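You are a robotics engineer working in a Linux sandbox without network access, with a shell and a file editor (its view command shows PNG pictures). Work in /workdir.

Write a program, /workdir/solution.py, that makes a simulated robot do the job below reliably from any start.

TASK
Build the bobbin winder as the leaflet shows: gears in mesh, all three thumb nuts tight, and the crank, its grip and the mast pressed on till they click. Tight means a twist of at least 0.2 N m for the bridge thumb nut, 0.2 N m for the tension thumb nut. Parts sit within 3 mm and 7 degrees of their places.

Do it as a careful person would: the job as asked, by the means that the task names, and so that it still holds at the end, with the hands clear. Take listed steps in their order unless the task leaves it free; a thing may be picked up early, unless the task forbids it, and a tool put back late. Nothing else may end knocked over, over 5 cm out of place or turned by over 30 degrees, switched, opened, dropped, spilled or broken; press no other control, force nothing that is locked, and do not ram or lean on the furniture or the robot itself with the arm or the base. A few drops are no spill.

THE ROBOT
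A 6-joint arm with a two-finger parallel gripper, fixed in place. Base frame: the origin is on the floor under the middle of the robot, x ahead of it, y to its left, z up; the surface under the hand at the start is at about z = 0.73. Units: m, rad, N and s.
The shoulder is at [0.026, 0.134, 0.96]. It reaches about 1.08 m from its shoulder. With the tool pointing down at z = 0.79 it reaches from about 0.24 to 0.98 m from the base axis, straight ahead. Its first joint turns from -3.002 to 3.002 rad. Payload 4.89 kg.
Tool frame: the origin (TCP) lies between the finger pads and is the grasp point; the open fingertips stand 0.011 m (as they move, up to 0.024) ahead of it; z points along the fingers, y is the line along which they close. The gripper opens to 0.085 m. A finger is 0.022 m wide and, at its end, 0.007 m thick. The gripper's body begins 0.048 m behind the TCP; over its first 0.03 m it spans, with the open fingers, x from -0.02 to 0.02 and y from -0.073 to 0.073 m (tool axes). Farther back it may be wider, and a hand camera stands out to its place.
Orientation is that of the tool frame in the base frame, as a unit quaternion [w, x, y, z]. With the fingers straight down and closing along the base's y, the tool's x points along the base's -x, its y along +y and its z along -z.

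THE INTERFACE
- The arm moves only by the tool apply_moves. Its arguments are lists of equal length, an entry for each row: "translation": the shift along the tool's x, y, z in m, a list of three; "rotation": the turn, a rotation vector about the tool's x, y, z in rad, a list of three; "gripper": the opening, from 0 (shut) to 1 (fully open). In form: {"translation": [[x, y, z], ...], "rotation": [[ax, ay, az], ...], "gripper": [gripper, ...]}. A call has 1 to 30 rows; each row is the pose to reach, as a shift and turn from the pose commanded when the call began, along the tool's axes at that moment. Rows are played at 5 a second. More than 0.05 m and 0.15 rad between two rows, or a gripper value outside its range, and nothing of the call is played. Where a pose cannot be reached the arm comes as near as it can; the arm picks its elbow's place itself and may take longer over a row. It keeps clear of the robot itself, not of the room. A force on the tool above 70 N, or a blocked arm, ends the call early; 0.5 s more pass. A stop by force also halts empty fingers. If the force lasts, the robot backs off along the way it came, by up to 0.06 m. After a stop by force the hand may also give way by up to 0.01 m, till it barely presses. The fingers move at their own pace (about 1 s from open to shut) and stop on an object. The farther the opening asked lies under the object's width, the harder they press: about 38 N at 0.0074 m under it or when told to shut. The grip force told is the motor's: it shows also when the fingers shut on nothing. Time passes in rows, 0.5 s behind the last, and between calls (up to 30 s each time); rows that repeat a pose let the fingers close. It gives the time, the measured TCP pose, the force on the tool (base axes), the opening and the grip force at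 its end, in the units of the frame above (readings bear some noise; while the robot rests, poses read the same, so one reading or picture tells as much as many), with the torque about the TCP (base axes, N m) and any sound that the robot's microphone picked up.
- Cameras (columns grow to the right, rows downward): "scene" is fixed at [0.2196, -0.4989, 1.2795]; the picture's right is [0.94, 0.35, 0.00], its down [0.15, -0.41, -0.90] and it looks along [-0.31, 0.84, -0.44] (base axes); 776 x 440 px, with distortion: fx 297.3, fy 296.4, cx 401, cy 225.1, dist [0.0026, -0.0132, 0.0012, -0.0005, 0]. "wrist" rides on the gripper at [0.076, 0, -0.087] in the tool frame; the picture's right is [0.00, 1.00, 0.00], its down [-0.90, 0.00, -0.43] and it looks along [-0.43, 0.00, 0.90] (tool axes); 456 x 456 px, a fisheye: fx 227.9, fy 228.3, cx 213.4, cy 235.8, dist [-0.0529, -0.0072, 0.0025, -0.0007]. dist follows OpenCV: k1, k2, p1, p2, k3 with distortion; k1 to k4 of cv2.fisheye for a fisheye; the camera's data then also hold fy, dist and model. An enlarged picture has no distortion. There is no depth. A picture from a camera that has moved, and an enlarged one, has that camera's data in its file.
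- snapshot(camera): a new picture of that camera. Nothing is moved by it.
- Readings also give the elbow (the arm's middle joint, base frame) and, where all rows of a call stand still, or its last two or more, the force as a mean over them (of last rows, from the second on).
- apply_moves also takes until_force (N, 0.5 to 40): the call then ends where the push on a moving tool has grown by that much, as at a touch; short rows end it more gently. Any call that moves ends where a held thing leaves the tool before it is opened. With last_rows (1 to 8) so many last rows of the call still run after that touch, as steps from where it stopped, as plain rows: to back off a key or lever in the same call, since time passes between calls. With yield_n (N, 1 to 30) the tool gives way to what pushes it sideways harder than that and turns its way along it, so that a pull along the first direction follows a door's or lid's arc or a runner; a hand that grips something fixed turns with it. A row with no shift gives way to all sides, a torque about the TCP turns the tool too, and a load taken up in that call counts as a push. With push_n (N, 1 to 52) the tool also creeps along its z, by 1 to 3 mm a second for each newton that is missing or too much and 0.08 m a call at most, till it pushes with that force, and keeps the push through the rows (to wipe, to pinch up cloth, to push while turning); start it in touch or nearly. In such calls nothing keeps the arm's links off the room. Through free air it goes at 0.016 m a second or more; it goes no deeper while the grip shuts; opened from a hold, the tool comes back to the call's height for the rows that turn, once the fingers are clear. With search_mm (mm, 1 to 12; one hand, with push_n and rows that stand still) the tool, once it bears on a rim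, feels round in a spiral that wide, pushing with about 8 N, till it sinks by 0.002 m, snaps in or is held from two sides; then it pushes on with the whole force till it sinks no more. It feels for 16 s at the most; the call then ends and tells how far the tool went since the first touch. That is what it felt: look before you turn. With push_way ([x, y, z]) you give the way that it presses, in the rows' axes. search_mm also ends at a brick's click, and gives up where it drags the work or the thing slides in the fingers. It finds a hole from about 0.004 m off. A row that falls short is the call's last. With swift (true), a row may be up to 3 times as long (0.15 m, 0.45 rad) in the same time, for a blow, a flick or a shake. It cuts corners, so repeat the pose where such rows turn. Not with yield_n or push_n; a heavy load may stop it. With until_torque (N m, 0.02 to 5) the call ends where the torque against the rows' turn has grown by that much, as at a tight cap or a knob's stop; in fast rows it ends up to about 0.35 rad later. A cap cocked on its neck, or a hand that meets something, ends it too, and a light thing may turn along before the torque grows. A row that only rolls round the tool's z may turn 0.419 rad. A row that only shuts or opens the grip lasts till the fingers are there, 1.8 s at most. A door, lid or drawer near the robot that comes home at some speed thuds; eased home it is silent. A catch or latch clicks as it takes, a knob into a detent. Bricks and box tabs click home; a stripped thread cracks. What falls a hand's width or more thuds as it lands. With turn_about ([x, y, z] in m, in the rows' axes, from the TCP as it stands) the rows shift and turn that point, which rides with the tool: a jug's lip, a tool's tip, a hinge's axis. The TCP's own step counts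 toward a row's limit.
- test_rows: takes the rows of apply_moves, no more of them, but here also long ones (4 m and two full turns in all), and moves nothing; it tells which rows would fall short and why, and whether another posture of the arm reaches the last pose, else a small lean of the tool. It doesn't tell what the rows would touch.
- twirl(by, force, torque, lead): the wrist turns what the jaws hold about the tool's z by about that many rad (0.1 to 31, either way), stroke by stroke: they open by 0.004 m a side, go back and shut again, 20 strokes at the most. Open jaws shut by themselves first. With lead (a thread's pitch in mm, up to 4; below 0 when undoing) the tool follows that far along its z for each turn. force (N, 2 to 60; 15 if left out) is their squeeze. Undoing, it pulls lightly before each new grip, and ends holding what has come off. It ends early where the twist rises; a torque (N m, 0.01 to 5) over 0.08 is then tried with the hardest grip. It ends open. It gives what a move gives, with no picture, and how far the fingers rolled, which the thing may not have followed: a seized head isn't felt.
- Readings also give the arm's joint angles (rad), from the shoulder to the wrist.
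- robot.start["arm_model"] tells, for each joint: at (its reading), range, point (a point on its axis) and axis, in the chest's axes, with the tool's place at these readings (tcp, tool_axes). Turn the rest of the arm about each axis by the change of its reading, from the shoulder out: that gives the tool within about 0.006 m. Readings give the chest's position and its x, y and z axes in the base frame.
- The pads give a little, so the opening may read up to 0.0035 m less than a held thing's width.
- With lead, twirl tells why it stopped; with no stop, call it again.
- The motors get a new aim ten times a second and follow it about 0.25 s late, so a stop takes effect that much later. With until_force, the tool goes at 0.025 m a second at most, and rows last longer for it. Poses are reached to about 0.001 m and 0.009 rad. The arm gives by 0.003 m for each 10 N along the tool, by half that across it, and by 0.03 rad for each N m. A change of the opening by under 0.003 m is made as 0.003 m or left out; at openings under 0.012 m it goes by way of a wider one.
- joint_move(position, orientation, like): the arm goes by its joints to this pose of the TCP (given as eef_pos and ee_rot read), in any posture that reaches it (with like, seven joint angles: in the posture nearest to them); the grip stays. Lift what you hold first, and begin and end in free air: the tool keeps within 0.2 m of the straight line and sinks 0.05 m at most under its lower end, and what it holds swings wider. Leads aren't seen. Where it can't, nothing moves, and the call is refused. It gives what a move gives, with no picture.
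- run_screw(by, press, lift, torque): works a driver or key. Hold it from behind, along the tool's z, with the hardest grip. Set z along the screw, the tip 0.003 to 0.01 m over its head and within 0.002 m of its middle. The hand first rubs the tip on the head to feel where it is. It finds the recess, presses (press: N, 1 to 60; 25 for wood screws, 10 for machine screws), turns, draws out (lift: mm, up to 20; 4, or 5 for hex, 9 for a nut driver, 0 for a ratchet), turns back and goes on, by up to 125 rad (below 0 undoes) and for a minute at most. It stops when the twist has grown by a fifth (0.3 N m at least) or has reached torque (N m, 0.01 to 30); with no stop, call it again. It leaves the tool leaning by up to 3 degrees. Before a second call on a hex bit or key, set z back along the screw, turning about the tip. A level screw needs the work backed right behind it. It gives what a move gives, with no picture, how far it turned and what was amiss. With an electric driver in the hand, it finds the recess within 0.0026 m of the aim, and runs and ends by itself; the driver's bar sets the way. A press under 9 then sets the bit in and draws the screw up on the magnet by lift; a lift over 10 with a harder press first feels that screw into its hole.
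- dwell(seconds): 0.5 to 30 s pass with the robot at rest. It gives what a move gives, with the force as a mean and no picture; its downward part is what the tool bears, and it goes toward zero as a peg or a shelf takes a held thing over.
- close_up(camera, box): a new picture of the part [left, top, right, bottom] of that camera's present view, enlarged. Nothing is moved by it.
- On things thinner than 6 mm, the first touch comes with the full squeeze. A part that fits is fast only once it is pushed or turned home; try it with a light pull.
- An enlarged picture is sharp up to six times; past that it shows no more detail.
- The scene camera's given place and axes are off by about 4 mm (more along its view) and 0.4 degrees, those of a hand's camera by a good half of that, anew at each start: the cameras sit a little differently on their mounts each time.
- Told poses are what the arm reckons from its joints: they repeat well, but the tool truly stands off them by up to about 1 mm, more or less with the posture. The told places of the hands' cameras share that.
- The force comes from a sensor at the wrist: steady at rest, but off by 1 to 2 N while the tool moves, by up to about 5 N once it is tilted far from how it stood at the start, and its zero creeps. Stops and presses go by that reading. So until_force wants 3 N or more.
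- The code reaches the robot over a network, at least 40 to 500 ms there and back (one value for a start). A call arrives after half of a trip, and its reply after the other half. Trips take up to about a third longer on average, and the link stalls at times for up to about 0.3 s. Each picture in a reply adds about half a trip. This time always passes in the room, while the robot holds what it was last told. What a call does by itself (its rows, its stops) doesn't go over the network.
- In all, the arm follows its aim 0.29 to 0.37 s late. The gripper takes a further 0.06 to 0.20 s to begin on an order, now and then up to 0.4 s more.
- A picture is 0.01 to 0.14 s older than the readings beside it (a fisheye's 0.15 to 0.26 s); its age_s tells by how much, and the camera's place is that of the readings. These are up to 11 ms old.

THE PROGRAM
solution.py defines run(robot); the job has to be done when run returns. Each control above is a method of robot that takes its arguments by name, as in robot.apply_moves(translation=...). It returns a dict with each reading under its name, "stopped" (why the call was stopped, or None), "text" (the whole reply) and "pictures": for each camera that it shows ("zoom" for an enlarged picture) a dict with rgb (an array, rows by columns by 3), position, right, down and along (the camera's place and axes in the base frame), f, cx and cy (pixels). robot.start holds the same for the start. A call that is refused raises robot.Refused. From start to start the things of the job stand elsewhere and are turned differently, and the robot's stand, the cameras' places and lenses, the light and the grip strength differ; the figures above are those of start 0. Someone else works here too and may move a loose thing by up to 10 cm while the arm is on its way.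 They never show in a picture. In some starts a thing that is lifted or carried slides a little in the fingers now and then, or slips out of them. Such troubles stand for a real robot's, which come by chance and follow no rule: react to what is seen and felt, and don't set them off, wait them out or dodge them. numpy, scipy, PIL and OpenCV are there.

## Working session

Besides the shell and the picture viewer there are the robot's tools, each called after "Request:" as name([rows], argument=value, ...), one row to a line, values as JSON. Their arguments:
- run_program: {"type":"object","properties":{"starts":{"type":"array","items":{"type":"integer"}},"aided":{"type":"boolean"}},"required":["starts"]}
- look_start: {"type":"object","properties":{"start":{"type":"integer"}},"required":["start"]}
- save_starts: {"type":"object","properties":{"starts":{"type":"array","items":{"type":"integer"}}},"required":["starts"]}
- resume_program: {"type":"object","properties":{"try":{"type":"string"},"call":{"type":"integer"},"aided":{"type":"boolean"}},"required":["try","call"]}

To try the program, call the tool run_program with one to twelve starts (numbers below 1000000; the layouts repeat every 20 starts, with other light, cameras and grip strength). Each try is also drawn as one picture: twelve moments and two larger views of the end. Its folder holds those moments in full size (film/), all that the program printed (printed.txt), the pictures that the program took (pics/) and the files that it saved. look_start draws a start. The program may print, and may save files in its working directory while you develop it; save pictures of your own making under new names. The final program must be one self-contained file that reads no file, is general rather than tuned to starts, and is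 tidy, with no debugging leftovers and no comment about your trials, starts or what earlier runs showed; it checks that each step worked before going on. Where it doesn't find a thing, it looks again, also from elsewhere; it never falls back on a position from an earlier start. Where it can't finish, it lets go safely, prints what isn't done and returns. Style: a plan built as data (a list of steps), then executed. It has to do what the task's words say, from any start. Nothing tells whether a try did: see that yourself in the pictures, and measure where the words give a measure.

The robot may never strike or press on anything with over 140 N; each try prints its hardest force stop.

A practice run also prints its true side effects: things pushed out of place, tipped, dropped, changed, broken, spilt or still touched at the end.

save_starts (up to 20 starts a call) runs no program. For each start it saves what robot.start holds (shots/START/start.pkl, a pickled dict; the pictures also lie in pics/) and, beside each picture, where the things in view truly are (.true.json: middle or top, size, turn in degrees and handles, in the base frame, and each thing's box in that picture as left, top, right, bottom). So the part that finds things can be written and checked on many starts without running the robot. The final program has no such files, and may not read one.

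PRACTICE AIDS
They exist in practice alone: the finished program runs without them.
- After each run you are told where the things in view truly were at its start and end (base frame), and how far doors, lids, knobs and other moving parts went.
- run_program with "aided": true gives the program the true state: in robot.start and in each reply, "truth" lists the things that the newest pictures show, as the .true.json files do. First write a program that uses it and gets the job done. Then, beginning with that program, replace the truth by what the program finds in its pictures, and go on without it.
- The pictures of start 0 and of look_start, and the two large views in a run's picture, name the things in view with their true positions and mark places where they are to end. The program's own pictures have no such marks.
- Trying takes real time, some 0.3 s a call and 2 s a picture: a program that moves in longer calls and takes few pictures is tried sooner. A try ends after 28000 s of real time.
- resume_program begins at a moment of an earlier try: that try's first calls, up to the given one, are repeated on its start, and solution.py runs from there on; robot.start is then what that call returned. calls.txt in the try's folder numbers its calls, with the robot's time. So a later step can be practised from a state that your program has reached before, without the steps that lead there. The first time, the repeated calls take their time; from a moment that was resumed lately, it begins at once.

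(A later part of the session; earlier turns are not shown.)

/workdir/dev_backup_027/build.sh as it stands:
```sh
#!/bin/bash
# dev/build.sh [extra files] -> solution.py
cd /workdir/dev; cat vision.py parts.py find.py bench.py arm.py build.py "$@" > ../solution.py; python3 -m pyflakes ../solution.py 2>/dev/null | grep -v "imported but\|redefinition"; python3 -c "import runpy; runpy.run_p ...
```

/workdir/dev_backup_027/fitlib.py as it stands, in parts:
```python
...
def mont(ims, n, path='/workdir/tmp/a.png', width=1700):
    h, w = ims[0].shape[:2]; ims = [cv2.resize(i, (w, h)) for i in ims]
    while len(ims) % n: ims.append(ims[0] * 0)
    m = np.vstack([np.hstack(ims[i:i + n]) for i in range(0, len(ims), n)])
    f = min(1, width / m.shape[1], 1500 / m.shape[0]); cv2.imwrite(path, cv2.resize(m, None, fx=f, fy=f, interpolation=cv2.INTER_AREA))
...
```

View /workdir/tmp/a.png

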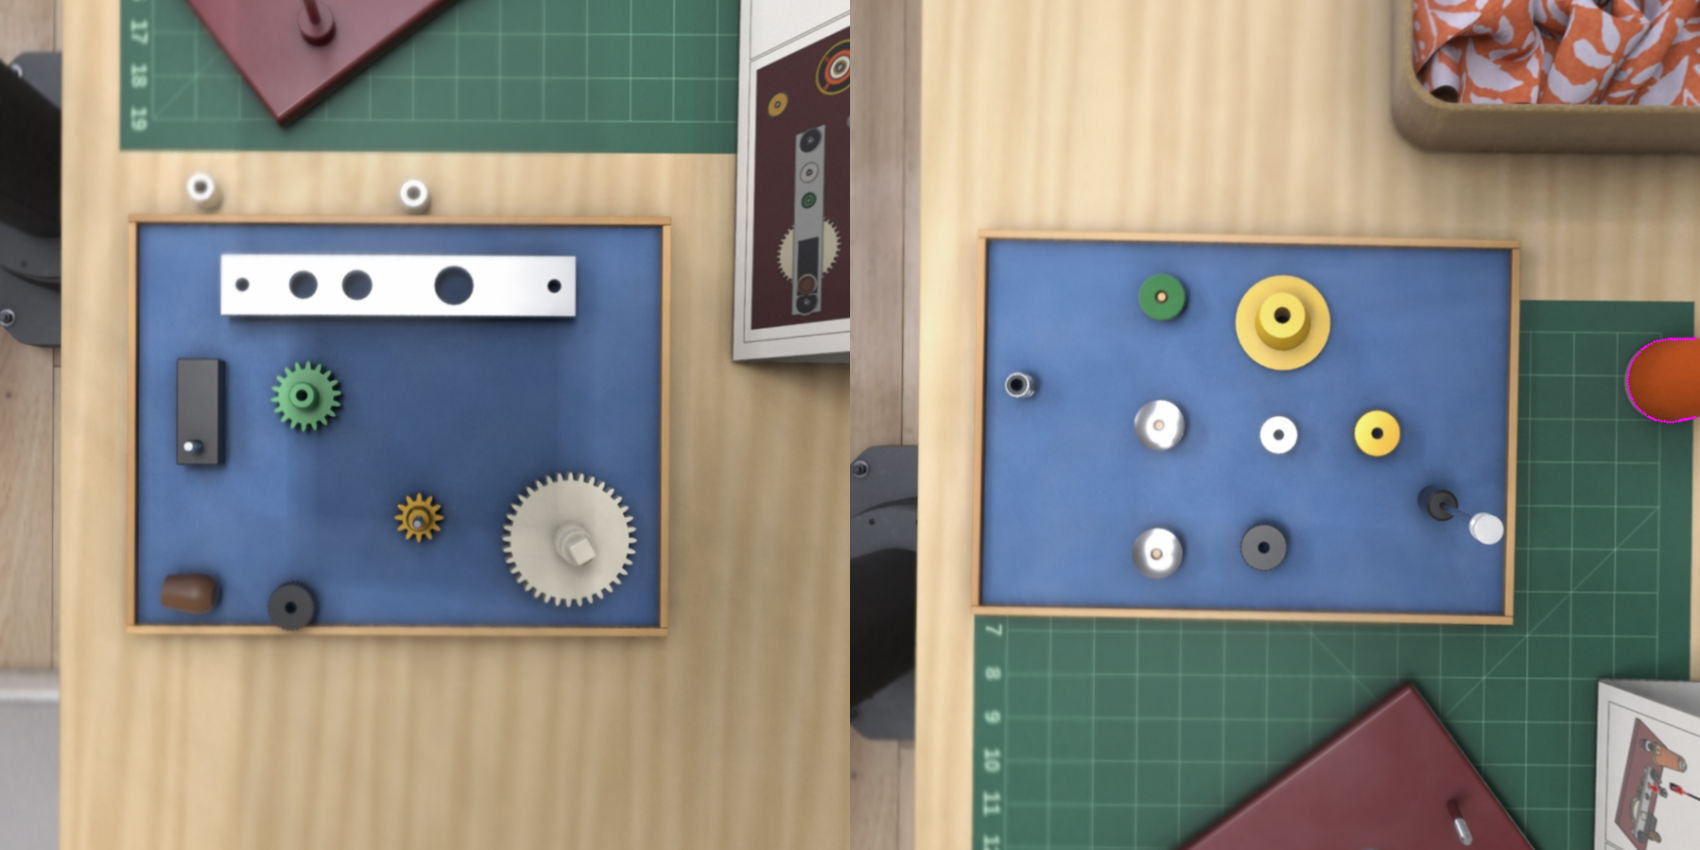

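```bash
cd /workdir && cat dev/juggle.py dev/drops.py dev/jug.sh dev/drops.sh dev/lg.sh; cat dev/debug.py
```

```text
# ---- practice only: takes parts, lets them go on the way to their posts, and takes them again
_KINDS = ['left thumb nut', 'tension thumb nut', 'spring', 'spindle gear', 'middle gear', 'left spacer', 'crank grip', 'bobbin', 'thread mast', 'felt', 'lower disc', 'crank', 'thread cone', 'cone holder']
def _truth(self, name):
    r = self.arm.robot.snapshot(camera='wrist')
    if not r.get('truth'): return ''
    t = min(r['truth'], key=lambda t: np.linalg.norm(np.array(t.get('centre', [9, 9, 9])) - self.arm.pose.at([0, 0, 0.02])))
    return f"{t['name']} tilt {t.get('tilt')}"
def _execute(self, plan):
    self.wanted = [step.kind for step in plan]
    rng = np.random.default_rng(int(self.arm.robot.start['pictures']['scene']['rgb'].sum()))
    if not self.persist('survey', self.survey): return plan
    names = [_KINDS[0], _KINDS[1], _KINDS[2]] + list(rng.permutation(_KINDS[3:])[:6])
    for name in names:
        step = next(s for s in plan if s.name == name)
        step = Step(step.name, step.kind, 'base', (0, 0, 0), 0)
        _tag(self, step)
        def take():
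            if not self.fetch(step): raise Trouble('not found')
        others = self.bench.stock(step.kind)[1:]
        for again in range(2):
            if not self.persist(name, take):
                log('GAVE UP', name); self.persist('recover', self.recover); break
            log(f'  TAKEN {name} t={self.arm.reply["clock"]}', _truth(self, name))
            if again:
                self.persist('down', self.set_down); break
            goal = self.bench.base.at([rng.uniform(-0.12, 0.12), rng.uniform(-0.16, 0.16), 0])
            low = self.arm.pose.p[2] - (self.arm.pose @ self.held.pose).p[2]
            tool = Pose((*goal[:2], 0.775 + low + rng.uniform(0, 0.04)), self.arm.pose.R)
            try:
                tool = Posture(tool.p, -EZ).tool(wrist_roll(self.arm.pose))
                tool = Pose((*tool.p[:2], self.free_height(tool, tool.p[2], None)), tool.R)
                self.travel(tool)
                way = heading(rng.uniform(0, 7)) * 0.012
                self.arm.holds = 0.0
                self.arm.play([self.arm.pose.shifted(way * i + 0.002 * i * EZ) for i in range(1, 4)], step.kind.hold[3] * MM + 0.012)
            except Trouble as t: log('SAID', t)
            log(f'  DROPPED at {self.arm.pose.p / MM}')
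            self.arm.holds = 0.0; self.recover()
            self.search(self.last_seen[step.kind], [step.kind])
            stock = self.bench.stock(step.kind)
            if len(stock) > 1:
                far = max(stock, key=lambda p: np.linalg.norm(p.middle - goal)); far.score = min(far.score, 0.31)
                min(stock, key=lambda p: np.linalg.norm(p.middle - goal)).score += 4
    return []
Builder.execute = _execute
ATTEMPTS = 4


# ---- practice only: lets parts go on purpose, to exercise the recovery
_P_DROP = 0.4
_play = Arm.play
def _dropping_play(self, poses, gap=None, **options):
    if 'rng' not in _S: _S['rng'] = np.random.default_rng(int(self.robot.start['pictures']['scene']['rgb'].sum())); _S['tried'] = set()
    if self.holds and not options and len(poses) > 7 and _S['tag'] not in _S['tried'] and _S['tag'] != 'survey':
        _S['tried'].add(_S['tag'])
        if _S['rng'].random() < _P_DROP and ('_ONLY' not in globals() or _S['tag'] in _ONLY):
            k = int(_S['rng'].integers(2, min(len(poses) - 1, 12))); order, holds = self.gap_order, self.holds
            origin = self.pose; steps = [origin.inverse() @ p for p in poses[:k + 2]]
            self.take(self.robot.apply_moves(translation=[s.p.tolist() for s in steps], rotation=[turn_vector(s.R).tolist() for s in steps],
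                      gripper=[order / FULL_GAP] * (k - 1) + [(holds + 0.006) / FULL_GAP] * 3))
            log(f'  DROPPED at {self.pose.p / MM}')
            return _play(self, [self.pose] * 2, order)
    return _play(self, poses, gap, **options)
Arm.play = _dropping_play
def _execute(self, plan):
    self.wanted = [step.kind for step in plan]; left = []
    if self.persist('survey', self.survey):
        for step in plan:
            if step.host != 'base' and step.host in [s.name for s in left]: left.append(step); continue
            if not self.persist(step.name, partial(self.mount, step)):
                left.append(step); log('GAVE UP', step.name); self.persist('recover', self.recover)
                if step.kind in self.wanted:
                    self.wanted.remove(step.kind)
                    for part in self.bench.stock(step.kind)[self.wanted.count(step.kind):]: self.bench.loose.remove(part)
                if len(left) > 2: break
    return left
Builder.execute = _execute
Builder.screw = lambda self, step, height: True
_height = Builder.height
Builder.height = lambda self, step: min(_height(self, step), 0.002) if step.finish == 'screw' else _height(self, step)
ATTEMPTS = 4
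#!/bin/bash
for f in /workdir/runs/$1*/log.txt; do echo "## $(basename $(dirname $f))"; awk '
/^== /{n=$0; sub(/ #.*/,"",n); sub(/^== /,"",n); if(cur) print "  " cur ": " substr(msg,1,230); cur=n; msg="" }
/DROPPED/{msg=msg " DROP"}
/TAKEN/{msg=msg " ok(" $NF ")"}
/^SAID/{ m=$0; sub(/^SAID [^:]*: /,"",m); msg=msg " |" substr(m,1,22) "|"}
/GAVE UP/{msg=msg " GAVE UP"}
/DRAGGED/{msg=msg " drag"}
/^stock/{msg=msg "."}
/measured False/{msg=msg "x"}
/NOT LOCATED/{msg=msg "n"}
/measured True/{t=$(NF-2)}
/set down/{msg=msg " sd" int(t)}
END{ print "  " cur ": " substr(msg,1,230)}' $f; done
#!/bin/bash
# per step with a drop: how many attempts, and the troubles
for f in /workdir/runs/$1*/log.txt; do echo "## $(basename $(dirname $f))"; awk '
/^== /{n=$0; sub(/ #.*/,"",n); sub(/^== /,"",n); if(n!=cur){ if(d) print "  " cur ": " msg; cur=n; msg=""; d=0 } }
/DROPPED/{d=1; msg=msg "drop"}
/^SAID/{ m=$0; sub(/^SAID [^:]*: /,"",m); if (m !~ /slipped/ || msg !~ /drop$/) msg=msg " | " substr(m,1,38); else msg=msg "."; d=1}
/GAVE UP/{msg=msg " GAVE UP"}
/DRAGGED/{msg=msg " drag"}
/set down/{if(d) msg=msg " sd"}
END{ if(d) print "  " cur ": " msg}' $f; done
#!/bin/bash
# dev/lg.sh run [from-regex] [width] : compact log (V=1 shows the fits)
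grep -v "^    [A-Za-z~^]\|^  File" /workdir/runs/$1*/log.txt | sed -n "/${2:-.}/,\$p" | { [ -n "$V" ] && cat || grep -v " sup \["; } | sed 's/  */ /g; s/\[ /[/g; s/ \]/]/g; s/until_force=8 yield_n=2/feel/; s/stopped in row [0-9]*: //; s/|stopped: the twist.*//; s/the twist at the wrist rose to the torque asked for/TWIST/; s/by=31 force=15 torque=0.3 lead=1.0//' | cut -c1-${3:-210}


# ============================================================================= development aids (not in the final program)
import os, sys, traceback, time, pickle
np.set_printoptions(precision=2, suppress=True, linewidth=200)
_S = dict(n=0, tag='survey', truth=[], b=None)
def log(*a):
    _S['f'].write(' '.join(str(x) for x in a) + '\n'); _S['f'].flush()
_print = print
def print(*a): log('SAID', *a); _S['said'] = _S.get('said', 0) + 1; _S['said'] < 5 and _print(*a)
def _p(pose): return f'{pose.p/MM} yaw {np.degrees(pose.yaw):.1f} tilt {np.degrees(pose.tilt):.1f}'
def _overlay(name, view, bodies, screens=()):
    im = cv2.resize(view.image.clip(0, 255).astype('u1'), None, fx=1, fy=1)
    for shape, pose in bodies:
        for q in Trace(view, shape, pose, screens).pixels: im[int(q[1] + .5), int(q[0] + .5)] = (255, 0, 255)
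    _S['n'] += 1
    fn = f"o{_S['n']:03d}_{_S['tag'].replace(' ', '_')}_{name}.png"
    cv2.imwrite(fn, im[..., ::-1]); return fn[:4]
def _name(shape):
    for n, v in globals().items():
        if n.isupper() and (v is shape or getattr(v, 'shape', None) is shape): return n
    return shape.blocks / MM
_refine = refine
def refine(shape, pose, views, slack, screens=(), *a, **k):
    out = _refine(shape, pose, views, slack, screens, *a, **k)
    who = sys._getframe(1).f_code.co_name
    if who not in ('sightings', 'calibrate', 'find_base'):
        fns = [_overlay(who, v, [(shape, out)], screens) for v in views]
        ax = k.get('axes', np.eye(3))
        with open('fits.pkl', 'ab') as f:
            pickle.dump(dict(who=who, tag=_S['tag'], fn=fns[0], shape=_name(shape), start=(pose.p, pose.R), out=(out.p, out.R), axes=ax, slack=slack,
                             views=[(v.image.clip(0, 255).round().astype('u1'), v.lens, v.pose.p, v.pose.R) for v in views],
                             screens=[(_name(sh), w.p, w.R) for sh, w in screens]), f)
        log(f'  {who} {fns[0]} d', (out.p - pose.p) @ ax / MM, 'rot', np.degrees(turn_vector(out.R @ pose.R.T) @ ax),
            'sup', [round(support(shape, out, [v], screens), 2) for v in views], f'z {out.p[2]/MM:.1f}')
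    return out
def _wrap(cls, name, after=None, before=None):
    f = getattr(cls, name)
    def g(self, *a, **k):
        if before: before(self, *a, **k)
        r = f(self, *a, **k)
        if after: after(self, r, *a, **k)
        return r
    setattr(cls, name, g)
import io, base64
def _globals(): return {id(v): n for n, v in globals().items() if isinstance(v, (type, Kind, Shape)) and not n.startswith('_') and getattr(v, '__module__', None) == Pose.__module__}
def _freeze(o):
    names = _globals(); f = io.BytesIO(); p = pickle.Pickler(f)
    p.persistent_id = lambda v: 'robot' if isinstance(v, _Spy) else ('step', PLAN.index(v)) if isinstance(v, Step) and v in PLAN else names.get(id(v))
    p.dump(o); return f.getvalue()
def _thaw(data, robot):
    u = pickle.Unpickler(io.BytesIO(data))
    u.persistent_load = lambda n: robot if n == 'robot' else PLAN[n[1]] if isinstance(n, tuple) else globals()[n]
    return u.load()
def _bare(r): return {k: ({c: {a: b for a, b in p.items() if a != 'rgb'} for c, p in v.items()} if k == 'pictures' else v) for k, v in r.items()}
def _snap(self, step):
    self.__dict__.pop('survey', None)
    self.arm.reply = _bare(self.arm.reply)
    open(f'state_{self.arm.robot.n}.pkl', 'wb').write(_freeze(self))
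def _tag(self, step, *a): _snap(self, step); _S['tag'] = step.name; log(f'== {step.name} #{self.arm.robot.n} t={self.arm.reply["clock"]} real {time.time()-_S["t0"]:.0f}')
_wrap(Builder, 'mount', before=_tag)
_wrap(Builder, 'calibrate', lambda s, r: log('mount', s.arm.mount_error.p / MM, turn_vector(s.arm.mount_error.R) * 1e3, 'base', _p(s.bench.base)))
_wrap(Builder, 'find_base', lambda s, r: log('rough base', _p(s.bench.base)))
_wrap(Builder, 'insert', lambda s, r, step, a: log(f'  left {r/MM:.2f} side', ((s.arm.pose @ s.held.pose).p - s.seat(step).p)[:2] / MM))
_wrap(Builder, 'height', lambda s, r, step: log(f'  height {r/MM:.2f} yaw {np.degrees(s.bench.mounted[step.name].pose.yaw):.1f}'))
_wrap(Builder, 'measure', lambda s, r, part, *a: log(f'  measured {r} {_p(part.pose)} sc {part.score:.2f}'))
_wrap(Builder, 'sight_host', lambda s, r, step: log(f'  host {_p(s.bench.mounted[step.host].pose)}'))
_wrap(Builder, 'sight_held', lambda s, r, **k: log(f'  held', s.held.pose.p / MM, f'tilt {180-np.degrees(s.held.pose.tilt):.1f} yaw {np.degrees(s.held.pose.yaw):.1f} sc {s.held.score:.2f}'))
_wrap(Builder, 'choose_grasp', lambda s, g, part, step: log(f'  NO GRASP {_p(part.pose)}') if g is None else log(f'  grasp {_p(part.pose)} sc {part.score:.2f} cost {g.cost:.2f} gap {g.gap/MM:.0f} pitch {180-np.degrees(g.hold.tilt):.0f} roll {wrist_roll(part.pose @ g.hold.inverse()):.2f}', g.hold.p / MM))
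_wrap(Builder, 'locate', lambda s, r, part: r or log(f'  NOT LOCATED {_p(part.pose)}'))
_wrap(Builder, 'drag', lambda s, r, part: log(f'  DRAGGED {_p(part.pose)}'))
_wrap(Builder, 'set_down', before=lambda s, *a: log('  set down'))
def _stock(b, r, tops, wanted):
    for t in tops: _overlay('stock', t, [p.body for p in b.loose])
    log(f'stock [{len(b.loose)}/{len(wanted)}]', '; '.join(f'{p.kind.name} {p.score:.2f}' + (f'^{np.degrees(p.pose.tilt):.0f}' if p.pose.tilt > 0.1 else '') for p in b.loose if p.score < 0.45 or p.pose.tilt > 0.1))
_wrap(Bench, 'take_stock', _stock)
class _Spy:
    def __init__(s, robot): s.r = robot; s.start = robot.start; s.Refused = robot.Refused; s.n = 0
    def __getattr__(s, name):
        def call(**k):
            r = getattr(s.r, name)(**k); s.n += 1
            with open('replies.pkl', 'ab') as f: pickle.dump((s.n, name, k, _bare(r)), f)
            if name not in ('close_up', 'snapshot'):
                extra = [l for l in r['text'].split('\n') if l.split(':')[0] not in ('clock', 'eef_pos', 'ee_rot', 'ft_force', 'ft_torque', 'finger_gap', 'grasp_force', 'joint angles', 'elbow', 'chest position', 'chest axes', 'mean force') and l.strip() and 'joints allow' not in l and not l.startswith('stopped in row')]
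                opts = {a: b for a, b in k.items() if a not in ('translation', 'rotation', 'gripper')}
                still = 'translation' in k and np.abs(k['translation']).max() < 1e-4
                if extra or (opts and opts != {'until_force': 6}) or r['stopped'] or still or np.abs(r['ft_force']).max() > 4:
                    log(f'    #{s.n}', name.replace('apply_moves', ''), ' '.join(f'{a}={b}' for a, b in opts.items()), f"t {r['clock']} z {r['eef_pos'][2]/MM:.1f} gap {r['finger_gap']/MM:.1f} gf {r['grasp_force']} F", np.array(r['ft_force']), 'Tz', r['ft_torque'][2], 'STOP:' if r['stopped'] else '', (r['stopped'] or '').replace('the force on the tool changed by as much as was asked', 'touch').split('; the commanded')[0], '|'.join(extra))
            return r
        return call
_run = run
def run(robot):
    _S['f'] = open('log.txt', 'w'); _S['t0'] = time.time()
    try:
        spy = _Spy(robot)
        if '_RESUME' in globals():
            b = _thaw(base64.b64decode(_RESUME[1]), spy); spy.n = _RESUME[0]; b.arm.__dict__.setdefault('sounds', []); b.arm.__dict__.setdefault('holds', 0.0)
            if '_experiment' in globals(): _experiment(b)
            else: b.survey = lambda: None; w = b.wanted; b.survey = lambda: setattr(b, 'wanted', w); b.execute([s for s in PLAN if s.name not in b.bench.mounted][:globals().get('_COUNT', 99)])
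        else:
            _run(spy)
    except Exception:
        log(traceback.format_exc()); print(traceback.format_exc()[-120:])
    log('end', f'real {time.time()-_S["t0"]:.0f}')
```

```bash
cd /workdir && sed -i "s/^    names = .*/    names = ['spindle gear', 'bobbin', 'crank'] + list(rng.permutation([k for k in _KINDS if k not in ('spindle gear', 'bobbin', 'crank')])[:5])/" dev/juggle.py && python3 dev/dry.py 027_start60 027_start66 && dev/build.sh debug.py juggle.py && df -h /workdir | tail -1
```

```text
027_start60 crank grip:6.0/0.0/p60/6s
027_start66 crank grip:6.1/0.0/p60/3s  tension thumb nut:1.7/0.0/p0/0s  bobbin:3.9/0.0/p12/11s
/dev/vda        252G   17G   65G  21% /
```

Request:
run_program(starts=[3,8,12,17], aided=true)

```text
start 3: the program ran to its end; ended at 1411 s after 1059 calls; force stops 0; side effects: bw holder on the floor; picture: runs/028_start3/film.png
truly, at the start (base frame, m): winder base middle [0.376, 0.397, 0.765], turned 145.0 degrees; large gear middle [0.705, 0.238, 0.762], turned -63.0 degrees; middle gear middle [0.606, 0.215, 0.748], turned -42.0 degrees; spindle gear middle [0.654, 0.172, 0.755], turned -42.0 degrees; bridge spacer middle [0.558, 0.175, 0.744], turned -42.0 degrees; bridge spacer middle [0.6, 0.138, 0.744], turned -42.0 degrees; gear bridge middle [0.549, 0.25, 0.748], turned 48.0 degrees; bare steel bobbin middle [0.03, 0.594, 0.743], turned -115.0 degrees; tension disc middle [0.161, 0.592, 0.747], turned -45.0 degrees; tension disc middle [0.211, 0.541, 0.747], turned -45.0 degrees; tension felt middle [0.11, 0.643, 0.747], turned -45.0 degrees; tension spring middle [0.186, 0.786, 0.737], turned 91.0 degrees; cone holder middle [0.196, 0.651, 0.753], turned -94.0 degrees; small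 thread cone middle [0.325, 0.752, 0.769], turned -1.0 degrees; bridge thumb nut middle [0.602, 0.067, 0.744], turned 75.0 degrees; bridge thumb nut middle [0.113, 0.556, 0.744], turned 112.0 degrees
truly, at the end (base frame, m): 
cone holder: not found
cone holder: not found
cone holder: not found
cone holder: not found

start 8: the program ran to its end; ended at 1021 s after 619 calls; force stops 1, the hardest at 70 N; side effects: none; picture: runs/028_start8/film.png
truly, at the start (base frame, m): winder base middle [0.542, 0.369, 0.765], turned -118.0 degrees; large gear middle [0.858, 0.247, 0.762], turned -72.0 degrees; middle gear middle [0.765, 0.225, 0.748], turned -49.0 degrees; spindle gear middle [0.837, 0.138, 0.755], turned -106.0 degrees; bridge spacer middle [0.585, 0.149, 0.737], turned 25.0 degrees; bridge spacer middle [0.753, 0.175, 0.744], turned 49.0 degrees; gear bridge middle [0.713, 0.266, 0.748], turned 41.0 degrees; bare steel bobbin middle [0.18, 0.595, 0.743], turned 164.0 degrees; tension disc middle [0.302, 0.592, 0.747], turned -45.0 degrees; tension disc middle [0.353, 0.541, 0.747], turned -45.0 degrees; tension felt middle [0.251, 0.643, 0.747], turned -45.0 degrees; tension spring middle [0.346, 0.762, 0.744], turned -90.0 degrees; cone holder middle [0.308, 0.682, 0.753], turned -45.0 degrees; small thread cone middle [0.536, 0.725, 0.769], turned 44.0 degrees; bridge thumb nut middle [0.785, 0.109, 0.744], turned -49.0 degrees; bridge thumb nut middle [0.187, 0.54, 0.74], turned -154.0 degrees
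truly, at the end (base frame, m): 
The bobbin winder is built.

start 12: the program ran to its end; ended at 1012 s after 729 calls; force stops 0; side effects: bw knob on the floor; picture: runs/028_start12/film.png
truly, at the start (base frame, m): winder base middle [0.363, 0.376, 0.765], turned 54.0 degrees; large gear middle [0.664, 0.226, 0.762], turned 176.0 degrees; middle gear middle [0.548, 0.218, 0.748], turned -45.0 degrees; spindle gear middle [0.593, 0.173, 0.755], turned -45.0 degrees; bridge spacer middle [0.41, 0.108, 0.737], turned 127.0 degrees; bridge spacer middle [0.377, 0.177, 0.744], turned -170.0 degrees; gear bridge middle [0.493, 0.257, 0.748], turned 45.0 degrees; bare steel bobbin middle [0.042, 0.544, 0.743], turned -45.0 degrees; tension disc middle [0.09, 0.592, 0.747], turned -45.0 degrees; tension disc middle [0.141, 0.541, 0.747], turned -45.0 degrees; tension felt middle [0.039, 0.643, 0.747], turned -45.0 degrees; tension spring middle [0.199, 0.604, 0.744], turned 128.0 degrees; cone holder middle [0.095, 0.682, 0.753], turned -45.0 degrees; small thread cone middle [0.222, 0.78, 0.769], turned 95.0 degrees; bridge thumb nut middle [0.575, 0.104, 0.744], turned -45.0 degrees; bridge thumb nut middle [0.141, 0.613, 0.744], turned -32.0 degrees
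truly, at the end (base frame, m): winder base middle [0.363, 0.376, 0.765], turned 54.0 degrees; large gear middle [0.664, 0.226, 0.762], turned 176.0 degrees; middle gear middle [0.296, 0.487, 0.741], turned 5.0 degrees; spindle gear middle [0.537, 0.418, 0.748], turned -45.0 degrees; bridge spacer middle [0.41, 0.108, 0.737], turned 127.0 degrees; bridge spacer middle [0.377, 0.177, 0.744], turned -170.0 degrees; gear bridge middle [0.493, 0.257, 0.748], turned 45.0 degrees; bare steel bobbin middle [0.481, 0.361, 0.736], turned -105.0 degrees; tension disc middle [0.09, 0.592, 0.747], turned -45.0 degrees; tension disc middle [0.141, 0.541, 0.747], turned -45.0 degrees; tension felt middle [0.039, 0.643, 0.747], turned -45.0 degrees; tension spring middle [0.199, 0.604, 0.744], turned 128.0 degrees; cone holder middle [0.095, 0.682, 0.753], turned -45.0 degrees; small thread cone middle [0.222, 0.78, 0.769], turned 95.0 degrees; bridge thumb nut middle [0.509, 0.106, 0.744], turned -57.0 degrees; bridge thumb nut middle [0.141, 0.613, 0.744], turned -32.0 degrees
crank grip: not found
crank grip: not found
crank grip: not found
crank grip: not found

start 17: the program ran to its end; ended at 747 s after 385 calls; force stops 0; side effects: none; picture: runs/028_start17/film.png
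truly, at the start (base frame, m): winder base middle [0.488, 0.428, 0.765], turned 118.0 degrees; large gear middle [0.754, 0.216, 0.762], turned 128.0 degrees; middle gear middle [0.653, 0.161, 0.748], turned -128.0 degrees; spindle gear middle [0.699, 0.138, 0.755], turned -45.0 degrees; bridge spacer middle [0.441, 0.153, 0.737], turned 25.0 degrees; bridge spacer middle [0.518, 0.124, 0.744], turned 1.0 degrees; gear bridge middle [0.599, 0.221, 0.748], turned 45.0 degrees; bare steel bobbin middle [0.104, 0.525, 0.743], turned 165.0 degrees; tension disc middle [0.181, 0.565, 0.747], turned -49.0 degrees; tension disc middle [0.228, 0.511, 0.747], turned -49.0 degrees; tension felt middle [0.134, 0.619, 0.747], turned -49.0 degrees; tension spring middle [0.138, 0.574, 0.744], turned 130.0 degrees; cone holder middle [0.172, 0.47, 0.753], turned -152.0 degrees; small thread cone middle [0.26, 0.729, 0.776], turned -80.0 degrees; bridge thumb nut middle [0.67, 0.052, 0.744], turned 140.0 degrees; bridge thumb nut middle [0.248, 0.613, 0.744], turned -83.0 degrees
truly, at the end (base frame, m): winder base middle [0.488, 0.428, 0.765], turned 118.0 degrees; large gear middle [0.754, 0.216, 0.762], turned 128.0 degrees; middle gear middle [0.666, 0.193, 0.748], turned -34.0 degrees; spindle gear middle [0.382, 0.247, 0.748], turned -14.0 degrees; bridge spacer middle [0.441, 0.153, 0.737], turned 25.0 degrees; bridge spacer middle [0.424, 0.262, 0.737], turned 16.0 degrees; gear bridge middle [0.599, 0.221, 0.748], turned 45.0 degrees; bare steel bobbin middle [0.338, 0.43, 0.736], turned 152.0 degrees; tension disc middle [0.181, 0.565, 0.747], turned -49.0 degrees; tension disc middle [0.228, 0.511, 0.747], turned -49.0 degrees; tension felt middle [0.134, 0.619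, 0.747], turned -49.0 degrees; tension spring middle [0.138, 0.574, 0.744], turned 130.0 degrees; cone holder middle [0.172, 0.47, 0.753], turned -152.0 degrees; bridge thumb nut middle [0.67, 0.052, 0.744], turned 140.0 degrees; bridge thumb nut middle [0.606, 0.447, 0.737], turned -108.0 degrees; winder crank middle [0.381, 0.385, 0.743], turned 106.0 degrees
The bobbin winder is built.
```

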